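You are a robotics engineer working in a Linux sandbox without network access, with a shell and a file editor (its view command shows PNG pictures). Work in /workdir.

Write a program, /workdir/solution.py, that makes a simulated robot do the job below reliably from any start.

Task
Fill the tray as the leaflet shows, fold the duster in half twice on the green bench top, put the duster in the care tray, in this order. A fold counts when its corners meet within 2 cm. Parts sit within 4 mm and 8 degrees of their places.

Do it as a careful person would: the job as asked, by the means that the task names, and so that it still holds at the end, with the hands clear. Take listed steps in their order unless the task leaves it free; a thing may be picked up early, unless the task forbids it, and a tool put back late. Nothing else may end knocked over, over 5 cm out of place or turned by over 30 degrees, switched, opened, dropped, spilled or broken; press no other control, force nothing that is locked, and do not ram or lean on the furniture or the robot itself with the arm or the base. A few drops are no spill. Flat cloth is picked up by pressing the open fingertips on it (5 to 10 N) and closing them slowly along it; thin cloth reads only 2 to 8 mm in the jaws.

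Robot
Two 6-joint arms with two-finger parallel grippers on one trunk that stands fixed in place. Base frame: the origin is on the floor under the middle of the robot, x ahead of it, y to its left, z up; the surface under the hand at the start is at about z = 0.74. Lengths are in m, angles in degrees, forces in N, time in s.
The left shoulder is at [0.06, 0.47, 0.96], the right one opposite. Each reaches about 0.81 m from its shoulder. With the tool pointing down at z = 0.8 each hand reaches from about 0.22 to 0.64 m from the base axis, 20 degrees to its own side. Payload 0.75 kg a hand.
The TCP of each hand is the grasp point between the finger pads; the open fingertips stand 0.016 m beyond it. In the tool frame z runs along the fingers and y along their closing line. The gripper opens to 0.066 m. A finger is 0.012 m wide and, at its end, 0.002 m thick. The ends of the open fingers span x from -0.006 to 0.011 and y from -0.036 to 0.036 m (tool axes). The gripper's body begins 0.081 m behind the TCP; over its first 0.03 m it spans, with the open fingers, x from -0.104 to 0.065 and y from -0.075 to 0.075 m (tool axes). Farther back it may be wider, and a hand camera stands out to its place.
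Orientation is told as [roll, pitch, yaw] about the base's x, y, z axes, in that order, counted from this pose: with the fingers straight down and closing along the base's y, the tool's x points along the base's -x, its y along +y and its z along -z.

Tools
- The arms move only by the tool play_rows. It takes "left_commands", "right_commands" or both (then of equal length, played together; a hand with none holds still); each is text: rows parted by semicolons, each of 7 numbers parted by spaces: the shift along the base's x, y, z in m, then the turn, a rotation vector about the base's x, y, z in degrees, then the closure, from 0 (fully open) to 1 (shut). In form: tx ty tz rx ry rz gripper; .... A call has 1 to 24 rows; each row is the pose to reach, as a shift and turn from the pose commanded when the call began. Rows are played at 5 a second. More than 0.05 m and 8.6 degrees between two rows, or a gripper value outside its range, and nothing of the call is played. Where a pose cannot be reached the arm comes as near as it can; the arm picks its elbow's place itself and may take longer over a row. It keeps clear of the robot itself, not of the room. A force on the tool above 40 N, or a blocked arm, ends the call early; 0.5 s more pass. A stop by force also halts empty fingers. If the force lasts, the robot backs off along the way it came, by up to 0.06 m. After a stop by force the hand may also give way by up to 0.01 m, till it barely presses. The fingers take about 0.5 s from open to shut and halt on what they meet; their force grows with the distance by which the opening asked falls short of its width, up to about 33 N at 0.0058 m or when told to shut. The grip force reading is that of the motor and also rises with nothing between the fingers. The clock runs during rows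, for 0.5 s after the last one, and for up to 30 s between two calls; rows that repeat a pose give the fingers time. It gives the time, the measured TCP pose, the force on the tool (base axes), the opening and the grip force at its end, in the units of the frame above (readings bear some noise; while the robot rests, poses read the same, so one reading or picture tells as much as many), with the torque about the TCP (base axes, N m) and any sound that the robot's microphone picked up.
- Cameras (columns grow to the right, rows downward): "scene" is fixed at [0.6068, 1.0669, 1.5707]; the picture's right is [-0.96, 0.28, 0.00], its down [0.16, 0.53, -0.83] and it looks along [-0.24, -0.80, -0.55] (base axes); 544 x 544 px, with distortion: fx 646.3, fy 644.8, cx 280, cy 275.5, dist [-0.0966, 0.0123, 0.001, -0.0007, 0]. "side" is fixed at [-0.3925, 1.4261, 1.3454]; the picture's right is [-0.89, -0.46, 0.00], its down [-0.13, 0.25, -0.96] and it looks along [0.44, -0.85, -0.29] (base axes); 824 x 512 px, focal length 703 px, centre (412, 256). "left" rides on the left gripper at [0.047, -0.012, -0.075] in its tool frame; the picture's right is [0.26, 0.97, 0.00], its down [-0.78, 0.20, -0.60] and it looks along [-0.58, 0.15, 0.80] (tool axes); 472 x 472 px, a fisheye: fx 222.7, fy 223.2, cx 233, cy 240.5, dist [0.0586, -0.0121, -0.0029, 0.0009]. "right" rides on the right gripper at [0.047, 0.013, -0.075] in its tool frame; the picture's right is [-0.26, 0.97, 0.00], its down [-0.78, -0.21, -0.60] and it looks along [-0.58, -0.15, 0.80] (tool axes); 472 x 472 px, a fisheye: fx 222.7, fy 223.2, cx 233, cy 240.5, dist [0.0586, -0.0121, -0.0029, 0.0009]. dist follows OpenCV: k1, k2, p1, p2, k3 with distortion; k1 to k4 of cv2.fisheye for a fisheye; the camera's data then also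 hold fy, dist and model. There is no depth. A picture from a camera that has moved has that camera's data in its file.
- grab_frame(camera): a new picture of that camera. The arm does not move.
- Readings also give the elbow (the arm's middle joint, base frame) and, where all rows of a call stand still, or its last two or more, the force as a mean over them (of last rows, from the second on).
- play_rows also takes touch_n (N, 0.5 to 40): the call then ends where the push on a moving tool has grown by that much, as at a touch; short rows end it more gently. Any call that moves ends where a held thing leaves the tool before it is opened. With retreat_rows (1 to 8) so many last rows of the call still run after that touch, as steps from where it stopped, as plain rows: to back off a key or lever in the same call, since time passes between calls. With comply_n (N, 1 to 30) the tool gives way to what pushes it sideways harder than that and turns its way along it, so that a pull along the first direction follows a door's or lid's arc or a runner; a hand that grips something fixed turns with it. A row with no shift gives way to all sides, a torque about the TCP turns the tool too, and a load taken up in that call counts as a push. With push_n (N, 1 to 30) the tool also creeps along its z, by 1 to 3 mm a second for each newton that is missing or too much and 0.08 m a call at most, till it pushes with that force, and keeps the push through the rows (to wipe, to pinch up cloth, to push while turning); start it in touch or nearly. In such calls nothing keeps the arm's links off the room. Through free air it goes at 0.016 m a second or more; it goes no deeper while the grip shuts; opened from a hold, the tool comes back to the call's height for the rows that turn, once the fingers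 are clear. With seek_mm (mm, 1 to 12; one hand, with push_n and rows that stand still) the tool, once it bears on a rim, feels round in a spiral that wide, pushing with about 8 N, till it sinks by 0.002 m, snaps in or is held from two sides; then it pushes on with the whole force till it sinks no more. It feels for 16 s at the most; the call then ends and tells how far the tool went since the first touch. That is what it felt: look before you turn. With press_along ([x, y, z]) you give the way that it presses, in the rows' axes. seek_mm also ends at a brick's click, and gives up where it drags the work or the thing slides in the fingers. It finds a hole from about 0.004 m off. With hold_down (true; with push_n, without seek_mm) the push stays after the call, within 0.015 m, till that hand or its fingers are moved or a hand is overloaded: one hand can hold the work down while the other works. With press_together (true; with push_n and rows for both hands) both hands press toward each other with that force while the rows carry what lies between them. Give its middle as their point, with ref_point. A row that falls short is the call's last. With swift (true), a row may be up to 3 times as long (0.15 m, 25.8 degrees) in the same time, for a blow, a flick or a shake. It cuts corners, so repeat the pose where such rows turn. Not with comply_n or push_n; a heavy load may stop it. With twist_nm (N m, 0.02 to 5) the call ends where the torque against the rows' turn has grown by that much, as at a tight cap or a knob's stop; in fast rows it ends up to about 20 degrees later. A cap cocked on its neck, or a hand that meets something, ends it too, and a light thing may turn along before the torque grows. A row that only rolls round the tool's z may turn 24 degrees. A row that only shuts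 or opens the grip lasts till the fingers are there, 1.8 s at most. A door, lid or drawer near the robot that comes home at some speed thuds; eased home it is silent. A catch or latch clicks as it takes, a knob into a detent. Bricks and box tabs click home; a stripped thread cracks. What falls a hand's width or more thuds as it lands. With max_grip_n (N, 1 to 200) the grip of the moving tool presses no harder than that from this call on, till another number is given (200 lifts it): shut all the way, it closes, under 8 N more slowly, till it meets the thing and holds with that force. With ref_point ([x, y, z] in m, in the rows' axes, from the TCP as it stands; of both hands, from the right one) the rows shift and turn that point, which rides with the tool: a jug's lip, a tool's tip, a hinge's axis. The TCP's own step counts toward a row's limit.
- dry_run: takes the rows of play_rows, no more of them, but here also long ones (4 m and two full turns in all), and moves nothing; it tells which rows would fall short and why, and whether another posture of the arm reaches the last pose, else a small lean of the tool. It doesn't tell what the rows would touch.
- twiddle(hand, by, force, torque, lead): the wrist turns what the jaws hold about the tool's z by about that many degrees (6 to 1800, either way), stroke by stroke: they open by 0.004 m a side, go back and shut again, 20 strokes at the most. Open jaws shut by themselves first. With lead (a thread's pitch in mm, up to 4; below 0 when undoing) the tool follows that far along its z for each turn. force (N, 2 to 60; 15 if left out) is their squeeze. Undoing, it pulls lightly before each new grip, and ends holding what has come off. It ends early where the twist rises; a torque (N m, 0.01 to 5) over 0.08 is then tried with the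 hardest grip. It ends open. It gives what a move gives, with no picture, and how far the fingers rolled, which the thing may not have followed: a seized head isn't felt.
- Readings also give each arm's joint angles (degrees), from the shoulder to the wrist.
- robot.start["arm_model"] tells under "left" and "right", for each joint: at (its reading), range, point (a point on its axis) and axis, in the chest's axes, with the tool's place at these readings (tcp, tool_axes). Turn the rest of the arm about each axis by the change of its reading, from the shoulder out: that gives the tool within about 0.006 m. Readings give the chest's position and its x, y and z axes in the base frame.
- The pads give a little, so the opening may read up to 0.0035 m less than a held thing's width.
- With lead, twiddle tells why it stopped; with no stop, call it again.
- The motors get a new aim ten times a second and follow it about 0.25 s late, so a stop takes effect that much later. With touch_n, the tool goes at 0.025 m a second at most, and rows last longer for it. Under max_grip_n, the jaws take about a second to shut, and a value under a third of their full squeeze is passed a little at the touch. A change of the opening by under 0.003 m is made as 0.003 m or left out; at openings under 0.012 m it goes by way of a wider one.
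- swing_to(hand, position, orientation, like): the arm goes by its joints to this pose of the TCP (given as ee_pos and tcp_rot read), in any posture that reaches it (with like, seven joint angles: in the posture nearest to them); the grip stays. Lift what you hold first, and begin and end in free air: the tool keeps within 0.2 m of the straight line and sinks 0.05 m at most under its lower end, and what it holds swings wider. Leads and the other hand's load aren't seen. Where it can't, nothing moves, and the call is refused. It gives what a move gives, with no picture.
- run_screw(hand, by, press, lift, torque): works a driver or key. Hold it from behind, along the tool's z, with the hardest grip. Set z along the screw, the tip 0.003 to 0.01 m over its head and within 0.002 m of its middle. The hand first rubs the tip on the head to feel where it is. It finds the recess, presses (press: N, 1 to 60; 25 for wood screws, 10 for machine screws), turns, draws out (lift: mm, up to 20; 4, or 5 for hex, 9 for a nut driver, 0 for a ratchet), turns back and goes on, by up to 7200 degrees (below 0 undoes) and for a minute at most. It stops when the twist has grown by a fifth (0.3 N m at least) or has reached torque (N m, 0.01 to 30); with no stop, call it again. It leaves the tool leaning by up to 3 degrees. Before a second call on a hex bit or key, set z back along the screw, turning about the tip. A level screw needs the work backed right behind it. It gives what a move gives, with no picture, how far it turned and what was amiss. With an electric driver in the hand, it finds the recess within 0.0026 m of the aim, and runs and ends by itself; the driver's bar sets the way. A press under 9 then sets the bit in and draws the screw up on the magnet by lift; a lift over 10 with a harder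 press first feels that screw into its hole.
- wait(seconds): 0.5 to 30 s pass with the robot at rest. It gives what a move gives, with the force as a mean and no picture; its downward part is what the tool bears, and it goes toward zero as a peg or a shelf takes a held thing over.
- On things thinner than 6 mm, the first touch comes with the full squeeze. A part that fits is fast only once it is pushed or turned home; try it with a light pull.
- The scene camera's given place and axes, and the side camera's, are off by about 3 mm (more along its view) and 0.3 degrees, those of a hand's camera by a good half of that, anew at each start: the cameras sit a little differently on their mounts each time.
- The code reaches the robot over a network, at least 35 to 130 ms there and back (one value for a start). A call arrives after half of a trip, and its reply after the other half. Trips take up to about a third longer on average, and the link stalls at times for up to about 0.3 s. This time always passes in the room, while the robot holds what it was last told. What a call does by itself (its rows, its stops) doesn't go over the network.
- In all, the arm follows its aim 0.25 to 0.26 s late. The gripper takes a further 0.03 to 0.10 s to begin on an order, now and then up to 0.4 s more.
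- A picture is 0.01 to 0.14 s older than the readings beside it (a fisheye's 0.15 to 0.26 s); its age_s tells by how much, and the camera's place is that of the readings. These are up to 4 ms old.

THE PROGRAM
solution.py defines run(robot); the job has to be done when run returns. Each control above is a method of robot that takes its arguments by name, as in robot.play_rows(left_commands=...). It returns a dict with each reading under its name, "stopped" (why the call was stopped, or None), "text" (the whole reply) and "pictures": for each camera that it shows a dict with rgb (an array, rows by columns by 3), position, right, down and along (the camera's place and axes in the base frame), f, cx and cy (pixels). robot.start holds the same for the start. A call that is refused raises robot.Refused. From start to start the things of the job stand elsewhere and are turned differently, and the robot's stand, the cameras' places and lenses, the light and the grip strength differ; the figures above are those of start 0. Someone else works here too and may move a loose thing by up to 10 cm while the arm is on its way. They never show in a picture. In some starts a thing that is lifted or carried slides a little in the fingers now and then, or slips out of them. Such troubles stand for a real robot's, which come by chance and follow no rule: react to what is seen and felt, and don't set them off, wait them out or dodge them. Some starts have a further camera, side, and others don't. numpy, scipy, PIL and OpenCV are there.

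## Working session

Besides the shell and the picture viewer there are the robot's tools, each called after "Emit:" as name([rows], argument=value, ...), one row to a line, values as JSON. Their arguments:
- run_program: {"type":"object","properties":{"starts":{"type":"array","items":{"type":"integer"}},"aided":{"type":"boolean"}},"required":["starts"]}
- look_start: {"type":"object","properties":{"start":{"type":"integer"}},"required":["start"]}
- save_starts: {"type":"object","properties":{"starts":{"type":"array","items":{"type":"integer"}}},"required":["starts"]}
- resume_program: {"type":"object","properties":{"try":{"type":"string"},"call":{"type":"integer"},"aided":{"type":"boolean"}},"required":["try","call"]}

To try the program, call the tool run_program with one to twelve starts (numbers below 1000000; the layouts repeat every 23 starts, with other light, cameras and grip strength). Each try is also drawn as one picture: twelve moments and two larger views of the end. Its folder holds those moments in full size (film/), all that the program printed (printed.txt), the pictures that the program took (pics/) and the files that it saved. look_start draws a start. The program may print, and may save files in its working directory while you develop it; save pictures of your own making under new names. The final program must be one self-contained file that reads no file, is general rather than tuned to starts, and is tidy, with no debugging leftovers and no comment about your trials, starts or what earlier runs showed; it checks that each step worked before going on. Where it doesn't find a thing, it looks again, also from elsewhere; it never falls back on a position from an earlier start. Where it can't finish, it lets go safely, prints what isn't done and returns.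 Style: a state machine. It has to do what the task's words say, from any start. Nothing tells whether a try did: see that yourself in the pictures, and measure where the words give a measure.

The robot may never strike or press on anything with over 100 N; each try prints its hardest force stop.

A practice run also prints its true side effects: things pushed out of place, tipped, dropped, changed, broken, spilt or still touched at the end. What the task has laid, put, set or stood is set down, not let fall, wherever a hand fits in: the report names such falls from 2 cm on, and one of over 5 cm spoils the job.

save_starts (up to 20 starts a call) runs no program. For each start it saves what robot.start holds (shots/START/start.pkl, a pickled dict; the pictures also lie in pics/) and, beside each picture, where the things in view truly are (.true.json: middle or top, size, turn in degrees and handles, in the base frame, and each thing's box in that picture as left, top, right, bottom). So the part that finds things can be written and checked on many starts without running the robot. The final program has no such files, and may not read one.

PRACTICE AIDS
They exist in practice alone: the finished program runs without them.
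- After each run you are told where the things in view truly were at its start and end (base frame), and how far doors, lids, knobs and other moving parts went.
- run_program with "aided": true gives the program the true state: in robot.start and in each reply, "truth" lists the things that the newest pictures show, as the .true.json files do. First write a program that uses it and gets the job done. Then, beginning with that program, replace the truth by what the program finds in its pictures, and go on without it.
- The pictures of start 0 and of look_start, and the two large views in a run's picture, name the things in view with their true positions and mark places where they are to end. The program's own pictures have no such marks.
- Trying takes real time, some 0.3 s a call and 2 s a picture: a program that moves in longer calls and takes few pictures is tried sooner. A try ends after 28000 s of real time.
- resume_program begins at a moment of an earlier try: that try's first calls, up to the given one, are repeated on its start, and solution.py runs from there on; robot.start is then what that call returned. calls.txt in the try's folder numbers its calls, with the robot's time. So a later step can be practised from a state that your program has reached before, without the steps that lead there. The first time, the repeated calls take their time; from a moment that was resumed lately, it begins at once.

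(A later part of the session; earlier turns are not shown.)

View /workdir/dev/a.png

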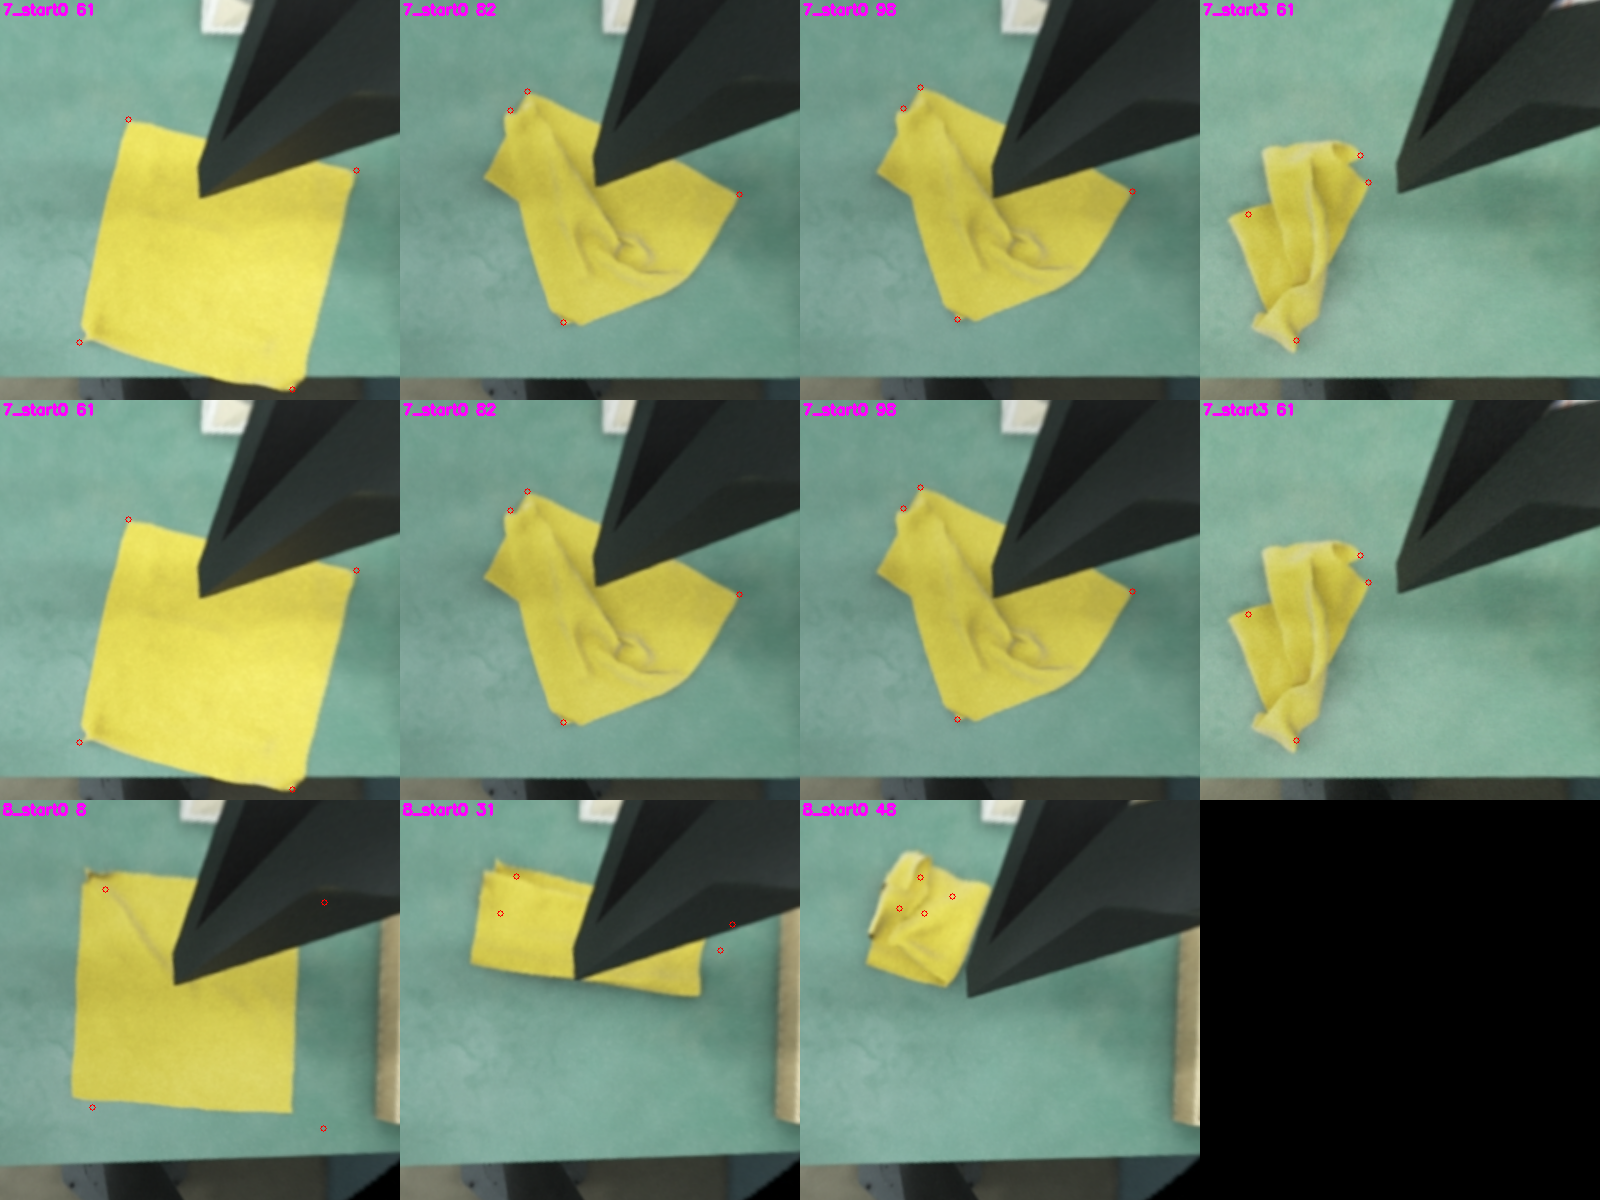

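```bash
cd /workdir; ls; ls dev src; wc -l src/*; cat src/s1_core.py src/s1b_shapes.py
```

```text
dev
pics
runs
shots
solution.py
src
start0
dev:
__pycache__
a.png
b.png
base.py
build.sh
cl.py
data.py
ed.py
ev.py
exp_c1.py
exp_c2.py
exp_c3.py
exp_cal.py
exp_f1.py
exp_p1.py
fit0.pkl
fit0.py
fit1.py
fit2.py
harness.py
m0.png
m1.png
m2.png
m3.png
mock.py
montage.py
replay.py
sh.py
show.py
sol.py
t1.py
t10.py
t11.py
t12.py
t13.py
t14.py
t15.py
t16.py
t17.py
t18.py
t19.py
t2.py
t20.py
t21.py
t3.py
t4.py
t5.py
t6.py
t7.py
t8.py
t9.py
theta.pkl
tones.pkl
tones2.pkl
trayviews.pkl
use.sh

src:
s1_core.py
s1b_shapes.py
s2_body.py
s3_site.py
s4_parts.py
s9_main.py
  205 src/s1_core.py
  204 src/s1b_shapes.py
  454 src/s2_body.py
  133 src/s3_site.py
  283 src/s4_parts.py
   29 src/s9_main.py
 1308 total
from enum import Enum, auto

import cv2
import numpy as np
from scipy.spatial.transform import Rotation

BENCH_Z = 0.74
FULL_OPEN = 0.066
TIP = 0.016                       # the fingertips stand this far beyond the TCP
UP = np.array([0.0, 0.0, 1.0])
FINGERS_DOWN = np.diag([-1.0, 1.0, -1.0])


class Setback(Exception):
    """A step did not work; the state machine decides what comes next."""


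# ---------------------------------------------------------------- geometry

def unit(v):
    v = np.asarray(v, float)
    return v / (np.linalg.norm(v, axis=-1, keepdims=True) + 1e-12)


def dist(a, b):
    return float(np.linalg.norm(np.subtract(a, b)))


def heading(v):
    return float(np.degrees(np.arctan2(v[1], v[0])))


def along(angle):
    return np.array([np.cos(np.radians(angle)), np.sin(np.radians(angle)), 0.0])


def wrap(angle, period=360):
    return (angle + period / 2) % period - period / 2


def at(xy, height=0.0):
    """The point so high above the bench."""
    return np.array([xy[0], xy[1], BENCH_Z + height])


def turn(vector):
    return Rotation.from_rotvec(vector, degrees=True).as_matrix()


def turn_vector(rot):
    return Rotation.from_matrix(rot).as_rotvec(degrees=True)


def pose(pos, rot=np.eye(3)):
    frame = np.eye(4)
    frame[:3, :3], frame[:3, 3] = rot, pos
    return frame


def apply(frame, points):
    return np.asarray(points) @ frame[:3, :3].T + frame[:3, 3]


def inverse(frame):
    return pose(-frame[:3, :3].T @ frame[:3, 3], frame[:3, :3].T)


def shifted(frame, shift):
    return pose(frame[:3, 3] + shift, frame[:3, :3])


def raised(frame, height):
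    """The frame, lifted if it is lower than so much above the bench."""
    return shifted(frame, UP * max(0.0, BENCH_Z + height - frame[2, 3]))


def tilt(frame):
    return float(np.degrees(np.arccos(np.clip(frame[2, 2], -1, 1))))


def from_line(points, start, end):
    """How far these points are from a stretch of line."""
    run = np.subtract(end, start)
    share = np.clip((points - start) @ run / (run @ run + 1e-12), 0, 1)
    return np.linalg.norm(points - start - share[..., None] * run, axis=-1)


def nudged(frame, step):
    """The frame shifted (m) and turned about its own origin (degrees)."""
    return pose(frame[:3, 3] + step[:3], turn(step[3:]) @ frame[:3, :3])


def offset(start, end):
    """The step that nudges start into end."""
    return np.r_[end[:3, 3] - start[:3, 3], turn_vector(end[:3, :3] @ start[:3, :3].T)]


def tool(pos, yaw=0.0, lean=0.0, toward=None):
    """A TCP pose with the fingers down, their tips leaning toward a heading."""
    axis = along((yaw if toward is None else toward) - 90)
    return pose(pos, turn(lean * axis) @ turn(yaw * UP) @ FINGERS_DOWN)


# ---------------------------------------------------------------- the arms

class Arm:
    """Kinematics of one arm, with a model of how the true hand lies off its readings.

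    The model's terms: six joint offsets, four sags under gravity, an offset of the tool and one of the shoulder."""

    JOINTS = [0, 1, 3, 4, 5, 6]
    LONGEST = 0.582               # from shoulder to wrist, with some bend left in the elbow
    SPREAD = np.array([1.3, 1.0, 1.0, 4.0, 2.0, 2.5] + [1.2] * 4
                      + [0.003] * 3 + [0.3, 0.3, 0.5] + [0.002] * 3 + [0.3] * 3)

    def __init__(self, side, start):
        model = start["arm_model"][side]
        chest = pose(start["chest position"], np.array(start["chest axes"]).T)
        self.side = side
        self.axis = unit(np.array(model["axis"])[self.JOINTS] @ chest[:3, :3].T)
        self.point = apply(chest, np.array(model["point"])[self.JOINTS])
        self.zero = np.array(model["at"])[self.JOINTS]
        self.range = np.array(model["range"])[self.JOINTS]
        self.home = chest @ pose(model["tcp"], Rotation.from_matrix(np.array(model["tool_axes"]).T).as_matrix())
        self.shoulder = self.point[1]
        self.errors = np.zeros(len(self.SPREAD))
        self.camera_shift = np.zeros(3)
        self.bench_tone = None    # the bench's colour in this hand's camera
        self.aim_width = start[side + "_gripper_width"]
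        self.read(start)

    def read(self, reply):
        side = self.side
        rot = Rotation.from_euler("xyz", reply[side + "_tcp_rot"], degrees=True).as_matrix()
        self.reading = pose(reply[side + "_ee_pos"], rot @ FINGERS_DOWN)
        self.joints = np.array(reply[side + "_joint angles"])[self.JOINTS]
        self.width = reply[side + "_gripper_width"]
        self.force = np.array(reply[side + "_ft_force"])

    def chain(self, joints):
        """The TCP pose, and each joint's axis and a point on it."""
        rot, shift, axes, points = np.eye(3), np.zeros(3), [], []
        for axis, point, step in zip(self.axis, self.point, turn(self.axis * (joints - self.zero)[:, None])):
            axes.append(rot @ axis)
            points.append(rot @ point + shift)
            shift = shift + rot @ (point - step @ point)
            rot = rot @ step
        return pose(shift, rot) @ self.home, np.array(axes), np.array(points)

    @staticmethod
    def jacobian(tcp, axes, points):
        return np.vstack([np.radians(np.cross(axes, tcp[:3, 3] - points)).T, axes.T])

    def correction(self, joints):
        """The transform from read to true poses in this posture, and its slope by the model's terms."""
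        tcp, axes, points = self.chain(joints)
        e = self.errors
        lever = np.einsum("ij,ij->i", np.cross(tcp[:3, 3] - points[1:5], -UP), axes[1:5])
        true, axes, points = self.chain(joints + e[:6] + np.r_[0, e[6:10] * lever, 0])
        stand = pose(self.shoulder + e[16:19], turn(e[19:])) @ pose(-self.shoulder)
        true = stand @ true @ pose(e[10:13], turn(e[13:16]))
        by_joint = self.jacobian(true, axes, points)
        by_stand = np.eye(6)
        by_stand[:3, 3:] = np.radians(np.cross(np.eye(3), true[:3, 3] - self.shoulder)).T
        slope = np.hstack([by_joint, by_joint[:, 1:5] * lever, np.kron(np.eye(2), true[:3, :3]), by_stand])
        return true @ inverse(tcp), slope

    @property
    def pose(self):
        return self.correction(self.joints)[0] @ self.reading

    @property
    def pos(self):
        return self.pose[:3, 3]

    def solve(self, target, joints):
        """Joint angles for a read pose, found from a nearby posture."""
        for _ in range(25):
            tcp, axes, points = self.chain(joints)
            weight = np.array([200.0] * 3 + [1.0] * 3)
            miss = offset(tcp, target) * weight
            if np.abs(miss).max() < 0.02:
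                break
            slope = self.jacobian(tcp, axes, points) * weight[:, None]
            step = np.linalg.solve(slope.T @ slope + 1e-3 * np.eye(6), slope.T @ miss)
            joints = joints + step * min(1, 25 / np.abs(step).max())
        return joints

    def as_read(self, target, joints):
        """The reading at which the hand truly stands at target, and the joint angles there."""
        aim = target
        for _ in range(2):
            joints = self.solve(aim, joints)
            aim = inverse(self.correction(joints)[0]) @ target
        return aim, joints

    def azimuth(self, pos):
        return heading(np.subtract(pos[:2], self.shoulder[:2]))

    def stretch(self, target):
        """How far the wrist is from the shoulder."""
        return dist(apply(target, [0, 0, -0.2]), self.shoulder)

    def reaches(self, target):
        return self.stretch(target) < self.LONGEST


# ---------------------------------------------------------------- what things look like

# A tone is log(R/G), log(B/G) and log(G), counted from the bench's. A surface's hues lie between two ends,
# its brightness within a range.
COLOURS = {
    "bench": (-0.06, -0.02, 0.05, 0.0, -0.9, 0.25),
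    "cloth": (0.27, -0.3, 0.36, -0.85, -0.9, 0.35),
    "lid": (0.25, 0.08, 0.35, -1.4, -0.7, 0.35),
    "brass": (0.25, 0.05, 0.28, -0.55, -1.1, 0.35),
    "mirror": (0.05, -0.22, 0.12, -0.52, -0.8, -0.2),
    "cork": (0.3, -0.1, 0.46, -0.28, -0.7, 0.3),
    "bevel": (0.3, -0.12, 0.46, -0.28, -0.9, 0.3),
    "flank": (0.2, -0.18, 0.48, -0.3, -1.2, 0.1),
    "paper": (0.2, 0.0, 0.64, -0.12, -1.45, -0.2),
    "wax": (0.23, 0.0, 0.34, -0.27, -0.5, 0.35),
    "blue": (-0.02, 0.22, -0.23, 0.45, -1.3, -0.3),
    "amber": (0.33, -0.19, 0.68, -0.5, -1.25, -0.5),
    "label": (0.07, -0.08, 0.22, 0.0, -0.55, 0.25),
    "glass": (-0.04, -0.07, 0.25, -0.14, -1.45, -0.4),
    "cap": (0.07, 0.0, 0.22, 0.09, -1.5, 0.1),
    "black": (0.12, 0.02, 0.24, 0.1, -1.8, -0.6),
    "wood": (0.29, 0.0, 0.42, -0.27, -0.6, 0.35),
}
COLOUR = {name: index for index, name in enumerate(COLOURS)}
COLOUR_TABLE = np.array(list(COLOURS.values()), np.float32).T
ANY = -1


def likeness(tones, colour):
    """From 0 to 1: how well these tones fit a surface (an index, or an array of them)."""
    red, blue, last_red, last_blue, low, high = COLOUR_TABLE[:, colour]
    span_red, span_blue, red, blue = last_red - red, last_blue - blue, tones[..., 0] - red, tones[..., 1] - blue
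    share = np.clip((red * span_red + blue * span_blue) / (span_red ** 2 + span_blue ** 2), 0, 1)
    miss = (red - share * span_red) ** 2 + (blue - share * span_blue) ** 2
    return 1 / (1 + (miss / 0.1 ** 2 + (tones[..., 2] - np.clip(tones[..., 2], low, high)) ** 2 / 0.3 ** 2) ** 2)


class Edges:
    """Points on a thing's edges: each with its tangent, a direction across, and the surfaces before and after."""

    def __init__(self, pieces):
        columns = [[np.broadcast_to(c, np.shape(piece[0])[:2 if i < 3 else 1]) for i, c in enumerate(piece)] for piece in pieces]
        self.points, self.tangents, self.across, self.before, self.after = (np.concatenate(c) for c in zip(*columns))

    def only(self, keep):
        return Edges([(self.points[keep], self.tangents[keep], self.across[keep], self.before[keep], self.after[keep])])

    def moved(self, frame):
        rot = frame[:3, :3].T
        return Edges([(apply(frame, self.points), self.tangents @ rot, self.across @ rot, self.before, self.after)])


def straight(start, end, across, before, after, count):
    share = (np.arange(count)[:, None] + 0.5) / count
    return np.add(start, share * np.subtract(end, start)), unit(np.subtract(end, start)), np.array(across, float), before, after


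def circle(count):
    angle = (np.arange(count) + 0.5) * 2 * np.pi / count
    return np.stack([np.cos(angle), np.sin(angle), 0 * angle], axis=1)


class Round:
    """A turned part. Its profile runs from the foot up, in mm: height, radius and the surface from there on."""

    def __init__(self, name, profile, key, grip, least=0.45):
        self.name = name
        self.z, self.r = np.array([[0, 0]] + [ring[:2] for ring in profile] + [[profile[-1][0], 0]]).T / 1000
        self.colours = [COLOUR[ring[2]] for ring in profile[:1] + profile]
        self.height, self.radius = self.z[-1], self.r.max()
        self.key_colour, self.key_height = COLOUR[key[0]], key[1]
        self.least = least        # the lowest rating that counts as a find
        self.grip = grip          # the TCP's height over the foot when the part is held

    def hull(self):
        return np.concatenate([circle(16) * r + UP * z for z, r in zip(self.z, self.r)])

    def edges(self, eye):
        radial = circle(40)
        tangent = np.cross(UP, radial)
        rise, flare = np.diff(self.z), np.diff(self.r)
        normals = unit(radial * rise[:, None, None] - UP * flare[:, None, None])
        rings = radial * self.r[:, None, None] + UP * self.z[:, None, None]
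        facing = ((eye - rings[:-1]) * normals).sum(-1)
        pieces = []
        for i in range(1, len(self.z) - 1):
            lower, upper = facing[i - 1] > 0, facing[i] > 0
            rim = lower != upper
            colours = np.where(lower, self.colours[i - 1], self.colours[i])
            pieces.append((rings[i, rim], tangent[rim], unit(normals[i - 1] + normals[i])[rim], colours[rim], ANY))
            if self.colours[i - 1] != self.colours[i]:
                paint = (facing[i - 1] > 0.1 * dist(eye, 0)) & (facing[i] > 0.1 * dist(eye, 0))
                pieces.append((rings[i, paint], tangent[paint], unit(rings[i + 1] - rings[i])[paint],
                               self.colours[i - 1], self.colours[i]))
            for j in np.flatnonzero(upper != np.roll(upper, 1)):
                share = facing[i, j] / (facing[i, j] - facing[i, j - 1])
                ends = rings[i:i + 2, j] * (1 - share) + rings[i:i + 2, j - 1] * share
                length = dist(np.cross(ends[1] - ends[0], unit(eye)), 0)
                pieces.append(straight(*ends, normals[i, j], self.colours[i], ANY, int(length / 0.002)))
        edges = Edges(pieces)
        way = edges.points[:, None] + unit(eye - edges.points)[:, None] * np.arange(0.002, 0.08, 0.003)[:, None]
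        inside = np.hypot(way[..., 0], way[..., 1]) < np.interp(way[..., 2], self.z[1:-1], self.r[1:-1], 0, 0) - 0.0003
        return edges.only(~inside.any(axis=1))


TIN = Round("wax tin", [(0, 26.2, "mirror"), (30.4, 26.4, "brass"), (31, 25.8, "brass"), (31, 23.1, "lid")], ("lid", 0.031), 0.029)
BOTTLE = Round("oil bottle", [(0, 16.7, "glass"), (17.8, 17.1, "label"), (49, 17, "amber"), (56.1, 16.4, "amber"),
                              (70.8, 10.2, "cap"), (84, 10.1, "cap")], ("amber", 0.060), 0.046)
CORK = Round("cork block", [(0, 22.1, "paper"), (4.7, 22.1, "flank"), (30.5, 22, "bevel"), (34, 19, "cork")], ("cork", 0.030), 0.030, 0.6)
STICK = Round("filler stick", [(0, 8, "blue"), (37.7, 7.8, "wax"), (46, 7.4, "wax"), (52, 3.6, "wax")], ("blue", 0.020), 0.040)
PARTS = (TIN, BOTTLE, CORK, STICK)


class Sunk:
    """A part as it shows when it stands in its pocket."""

    def __init__(self, part):
        self.part = part

    def edges(self, eye):
        edges = self.part.edges(eye)
        return edges.only(edges.points[:, 2] > Tray.DEPTH + 0.001)


class Tray:
    """The care tray, about the middle of its underside; the insert lies at its +x end."""

    name = "care tray"
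    HALF = np.array([0.152, 0.116])
    HEIGHT, WALL, FLOOR = 0.0287, 0.0056, 0.004
    INSERT_FROM, INSERT_TOP, DEPTH = 0.072, 0.016, 0.012
    # The leaflet's steps in their order: the part, its pocket's place and radius, and the yaw at which the fingers have room there.
    POCKETS = [(TIN, (0.109, 0.0748), 0.028, -45), (BOTTLE, (0.109, 0.0137), 0.018, 0), (CORK, (0.109, -0.0423), 0.023, 45),
               (STICK, (0.128, -0.0903), 0.009, 0), (STICK, (0.09, -0.0903), 0.009, 0)]

    def seat(self, step):
        _, place, _, yaw = self.POCKETS[step]
        return pose([*place, self.FLOOR], turn(UP * yaw))

    def edges(self, eye):
        wood, black, bench = COLOUR["wood"], COLOUR["black"], COLOUR["bench"]
        inner = self.HALF - self.WALL
        pieces = []
        for axis, sign in ((0, 1), (0, -1), (1, 1), (1, -1)):
            out, run = sign * np.eye(3)[axis], np.eye(3)[1 - axis]
            middle = out * self.HALF[axis] + UP * (self.HEIGHT if eye @ out < self.HALF[axis] else 0)
            pieces.append(straight(middle - run * inner[1 - axis], middle + run * inner[1 - axis], out, wood, bench, 48))
            if (axis, sign) != (0, -1):
                middle = out * inner[axis] + UP * (self.INSERT_TOP if eye @ out < inner[axis] else self.HEIGHT)
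                first = self.INSERT_FROM + 0.004 if axis else -inner[1]
                pieces.append(straight(middle + run * first, middle + run * inner[1 - axis], out, black, wood, 16 if axis else 36))
        front = np.array([self.INSERT_FROM, 0, self.FLOOR if eye[0] < self.INSERT_FROM else self.INSERT_TOP])
        pieces.append(straight(front - [0, inner[1], 0], front + [0, inner[1], 0], [-1, 0, 0], black, wood, 36))
        for _, place, radius, _ in self.POCKETS:
            radial = circle(int(radius * 1500))
            for level, other, sign in ((self.INSERT_TOP, self.FLOOR, 1), (self.FLOOR, self.INSERT_TOP, -1)):
                points = radial * radius + [*place, level]
                behind = points + (eye - points) * (other - level) / (eye[2] - level)
                seen = np.linalg.norm(behind[:, :2] - place, axis=1) < radius - 0.0005
                pieces.append((points[seen], np.cross(UP, radial)[seen], -radial[seen], black, wood))
        return Edges(pieces)


class BenchEdge:
    """The bench top's edge toward the robot; it runs along y."""

    name = "bench"

    def edges(self, eye):
        return Edges([straight([0, -0.6, 0], [0, 0.5, 0], [-1, 0, 0], COLOUR["bench"], ANY, 110)])


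class Fingers:
    """The fingers at an opening, in the tool's frame."""

    WEDGE = np.array([[-2, 0, 16.4], [9, 0, 16.4], [7.6, 4, 16.8], [36, 0, -59], [-10, 1, -59], [23.3, 35, -59], [-10, 35, -59]]) / 1000
    KNUCKLE = np.array([[x, y, z] for x, z in ((-0.02, -0.05), (0.019, -0.036), (0.032, -0.05), (0.034, -0.068), (-0.02, -0.08))
                        for y in (0.003, 0.038)])

    def __init__(self, width):
        self.width = width

    def both(self, points):
        return [(points + [0, self.width / 2, 0]) * [1, side, 1] for side in (1, -1)]

    def bulk(self):
        """Points all over the fingers and the underside of the gripper's body."""
        share = np.linspace(0, 1, 9)[:, None, None, None]
        wedge = (self.WEDGE[:3, None] * (1 - share) + self.WEDGE[3:] * share).reshape(-1, 3)
        body = [[x, y, -0.081] for x in np.linspace(-0.104, 0.065, 8) for y in np.linspace(-0.075, 0.075, 7)]
        return np.vstack(self.both(np.vstack([wedge, self.KNUCKLE])) + [body])

    def edges(self, eye):
        pieces = []
        for wedge, side in zip(self.both(self.WEDGE), (1, -1)):
            for start, end, share, across in ((0, 4, 0.35, [-1, -side, 0]), (2, 5, 0.3, [1, side, 0]), (0, 1, 1, [0, -side, 1])):
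                last = wedge[start] + share * (wedge[end] - wedge[start])
                pieces.append(straight(wedge[start], last, across, COLOUR["black"], ANY, 6 if share == 1 else 16))
        return Edges(pieces)


TRAY, BENCH = Tray(), BenchEdge()
```

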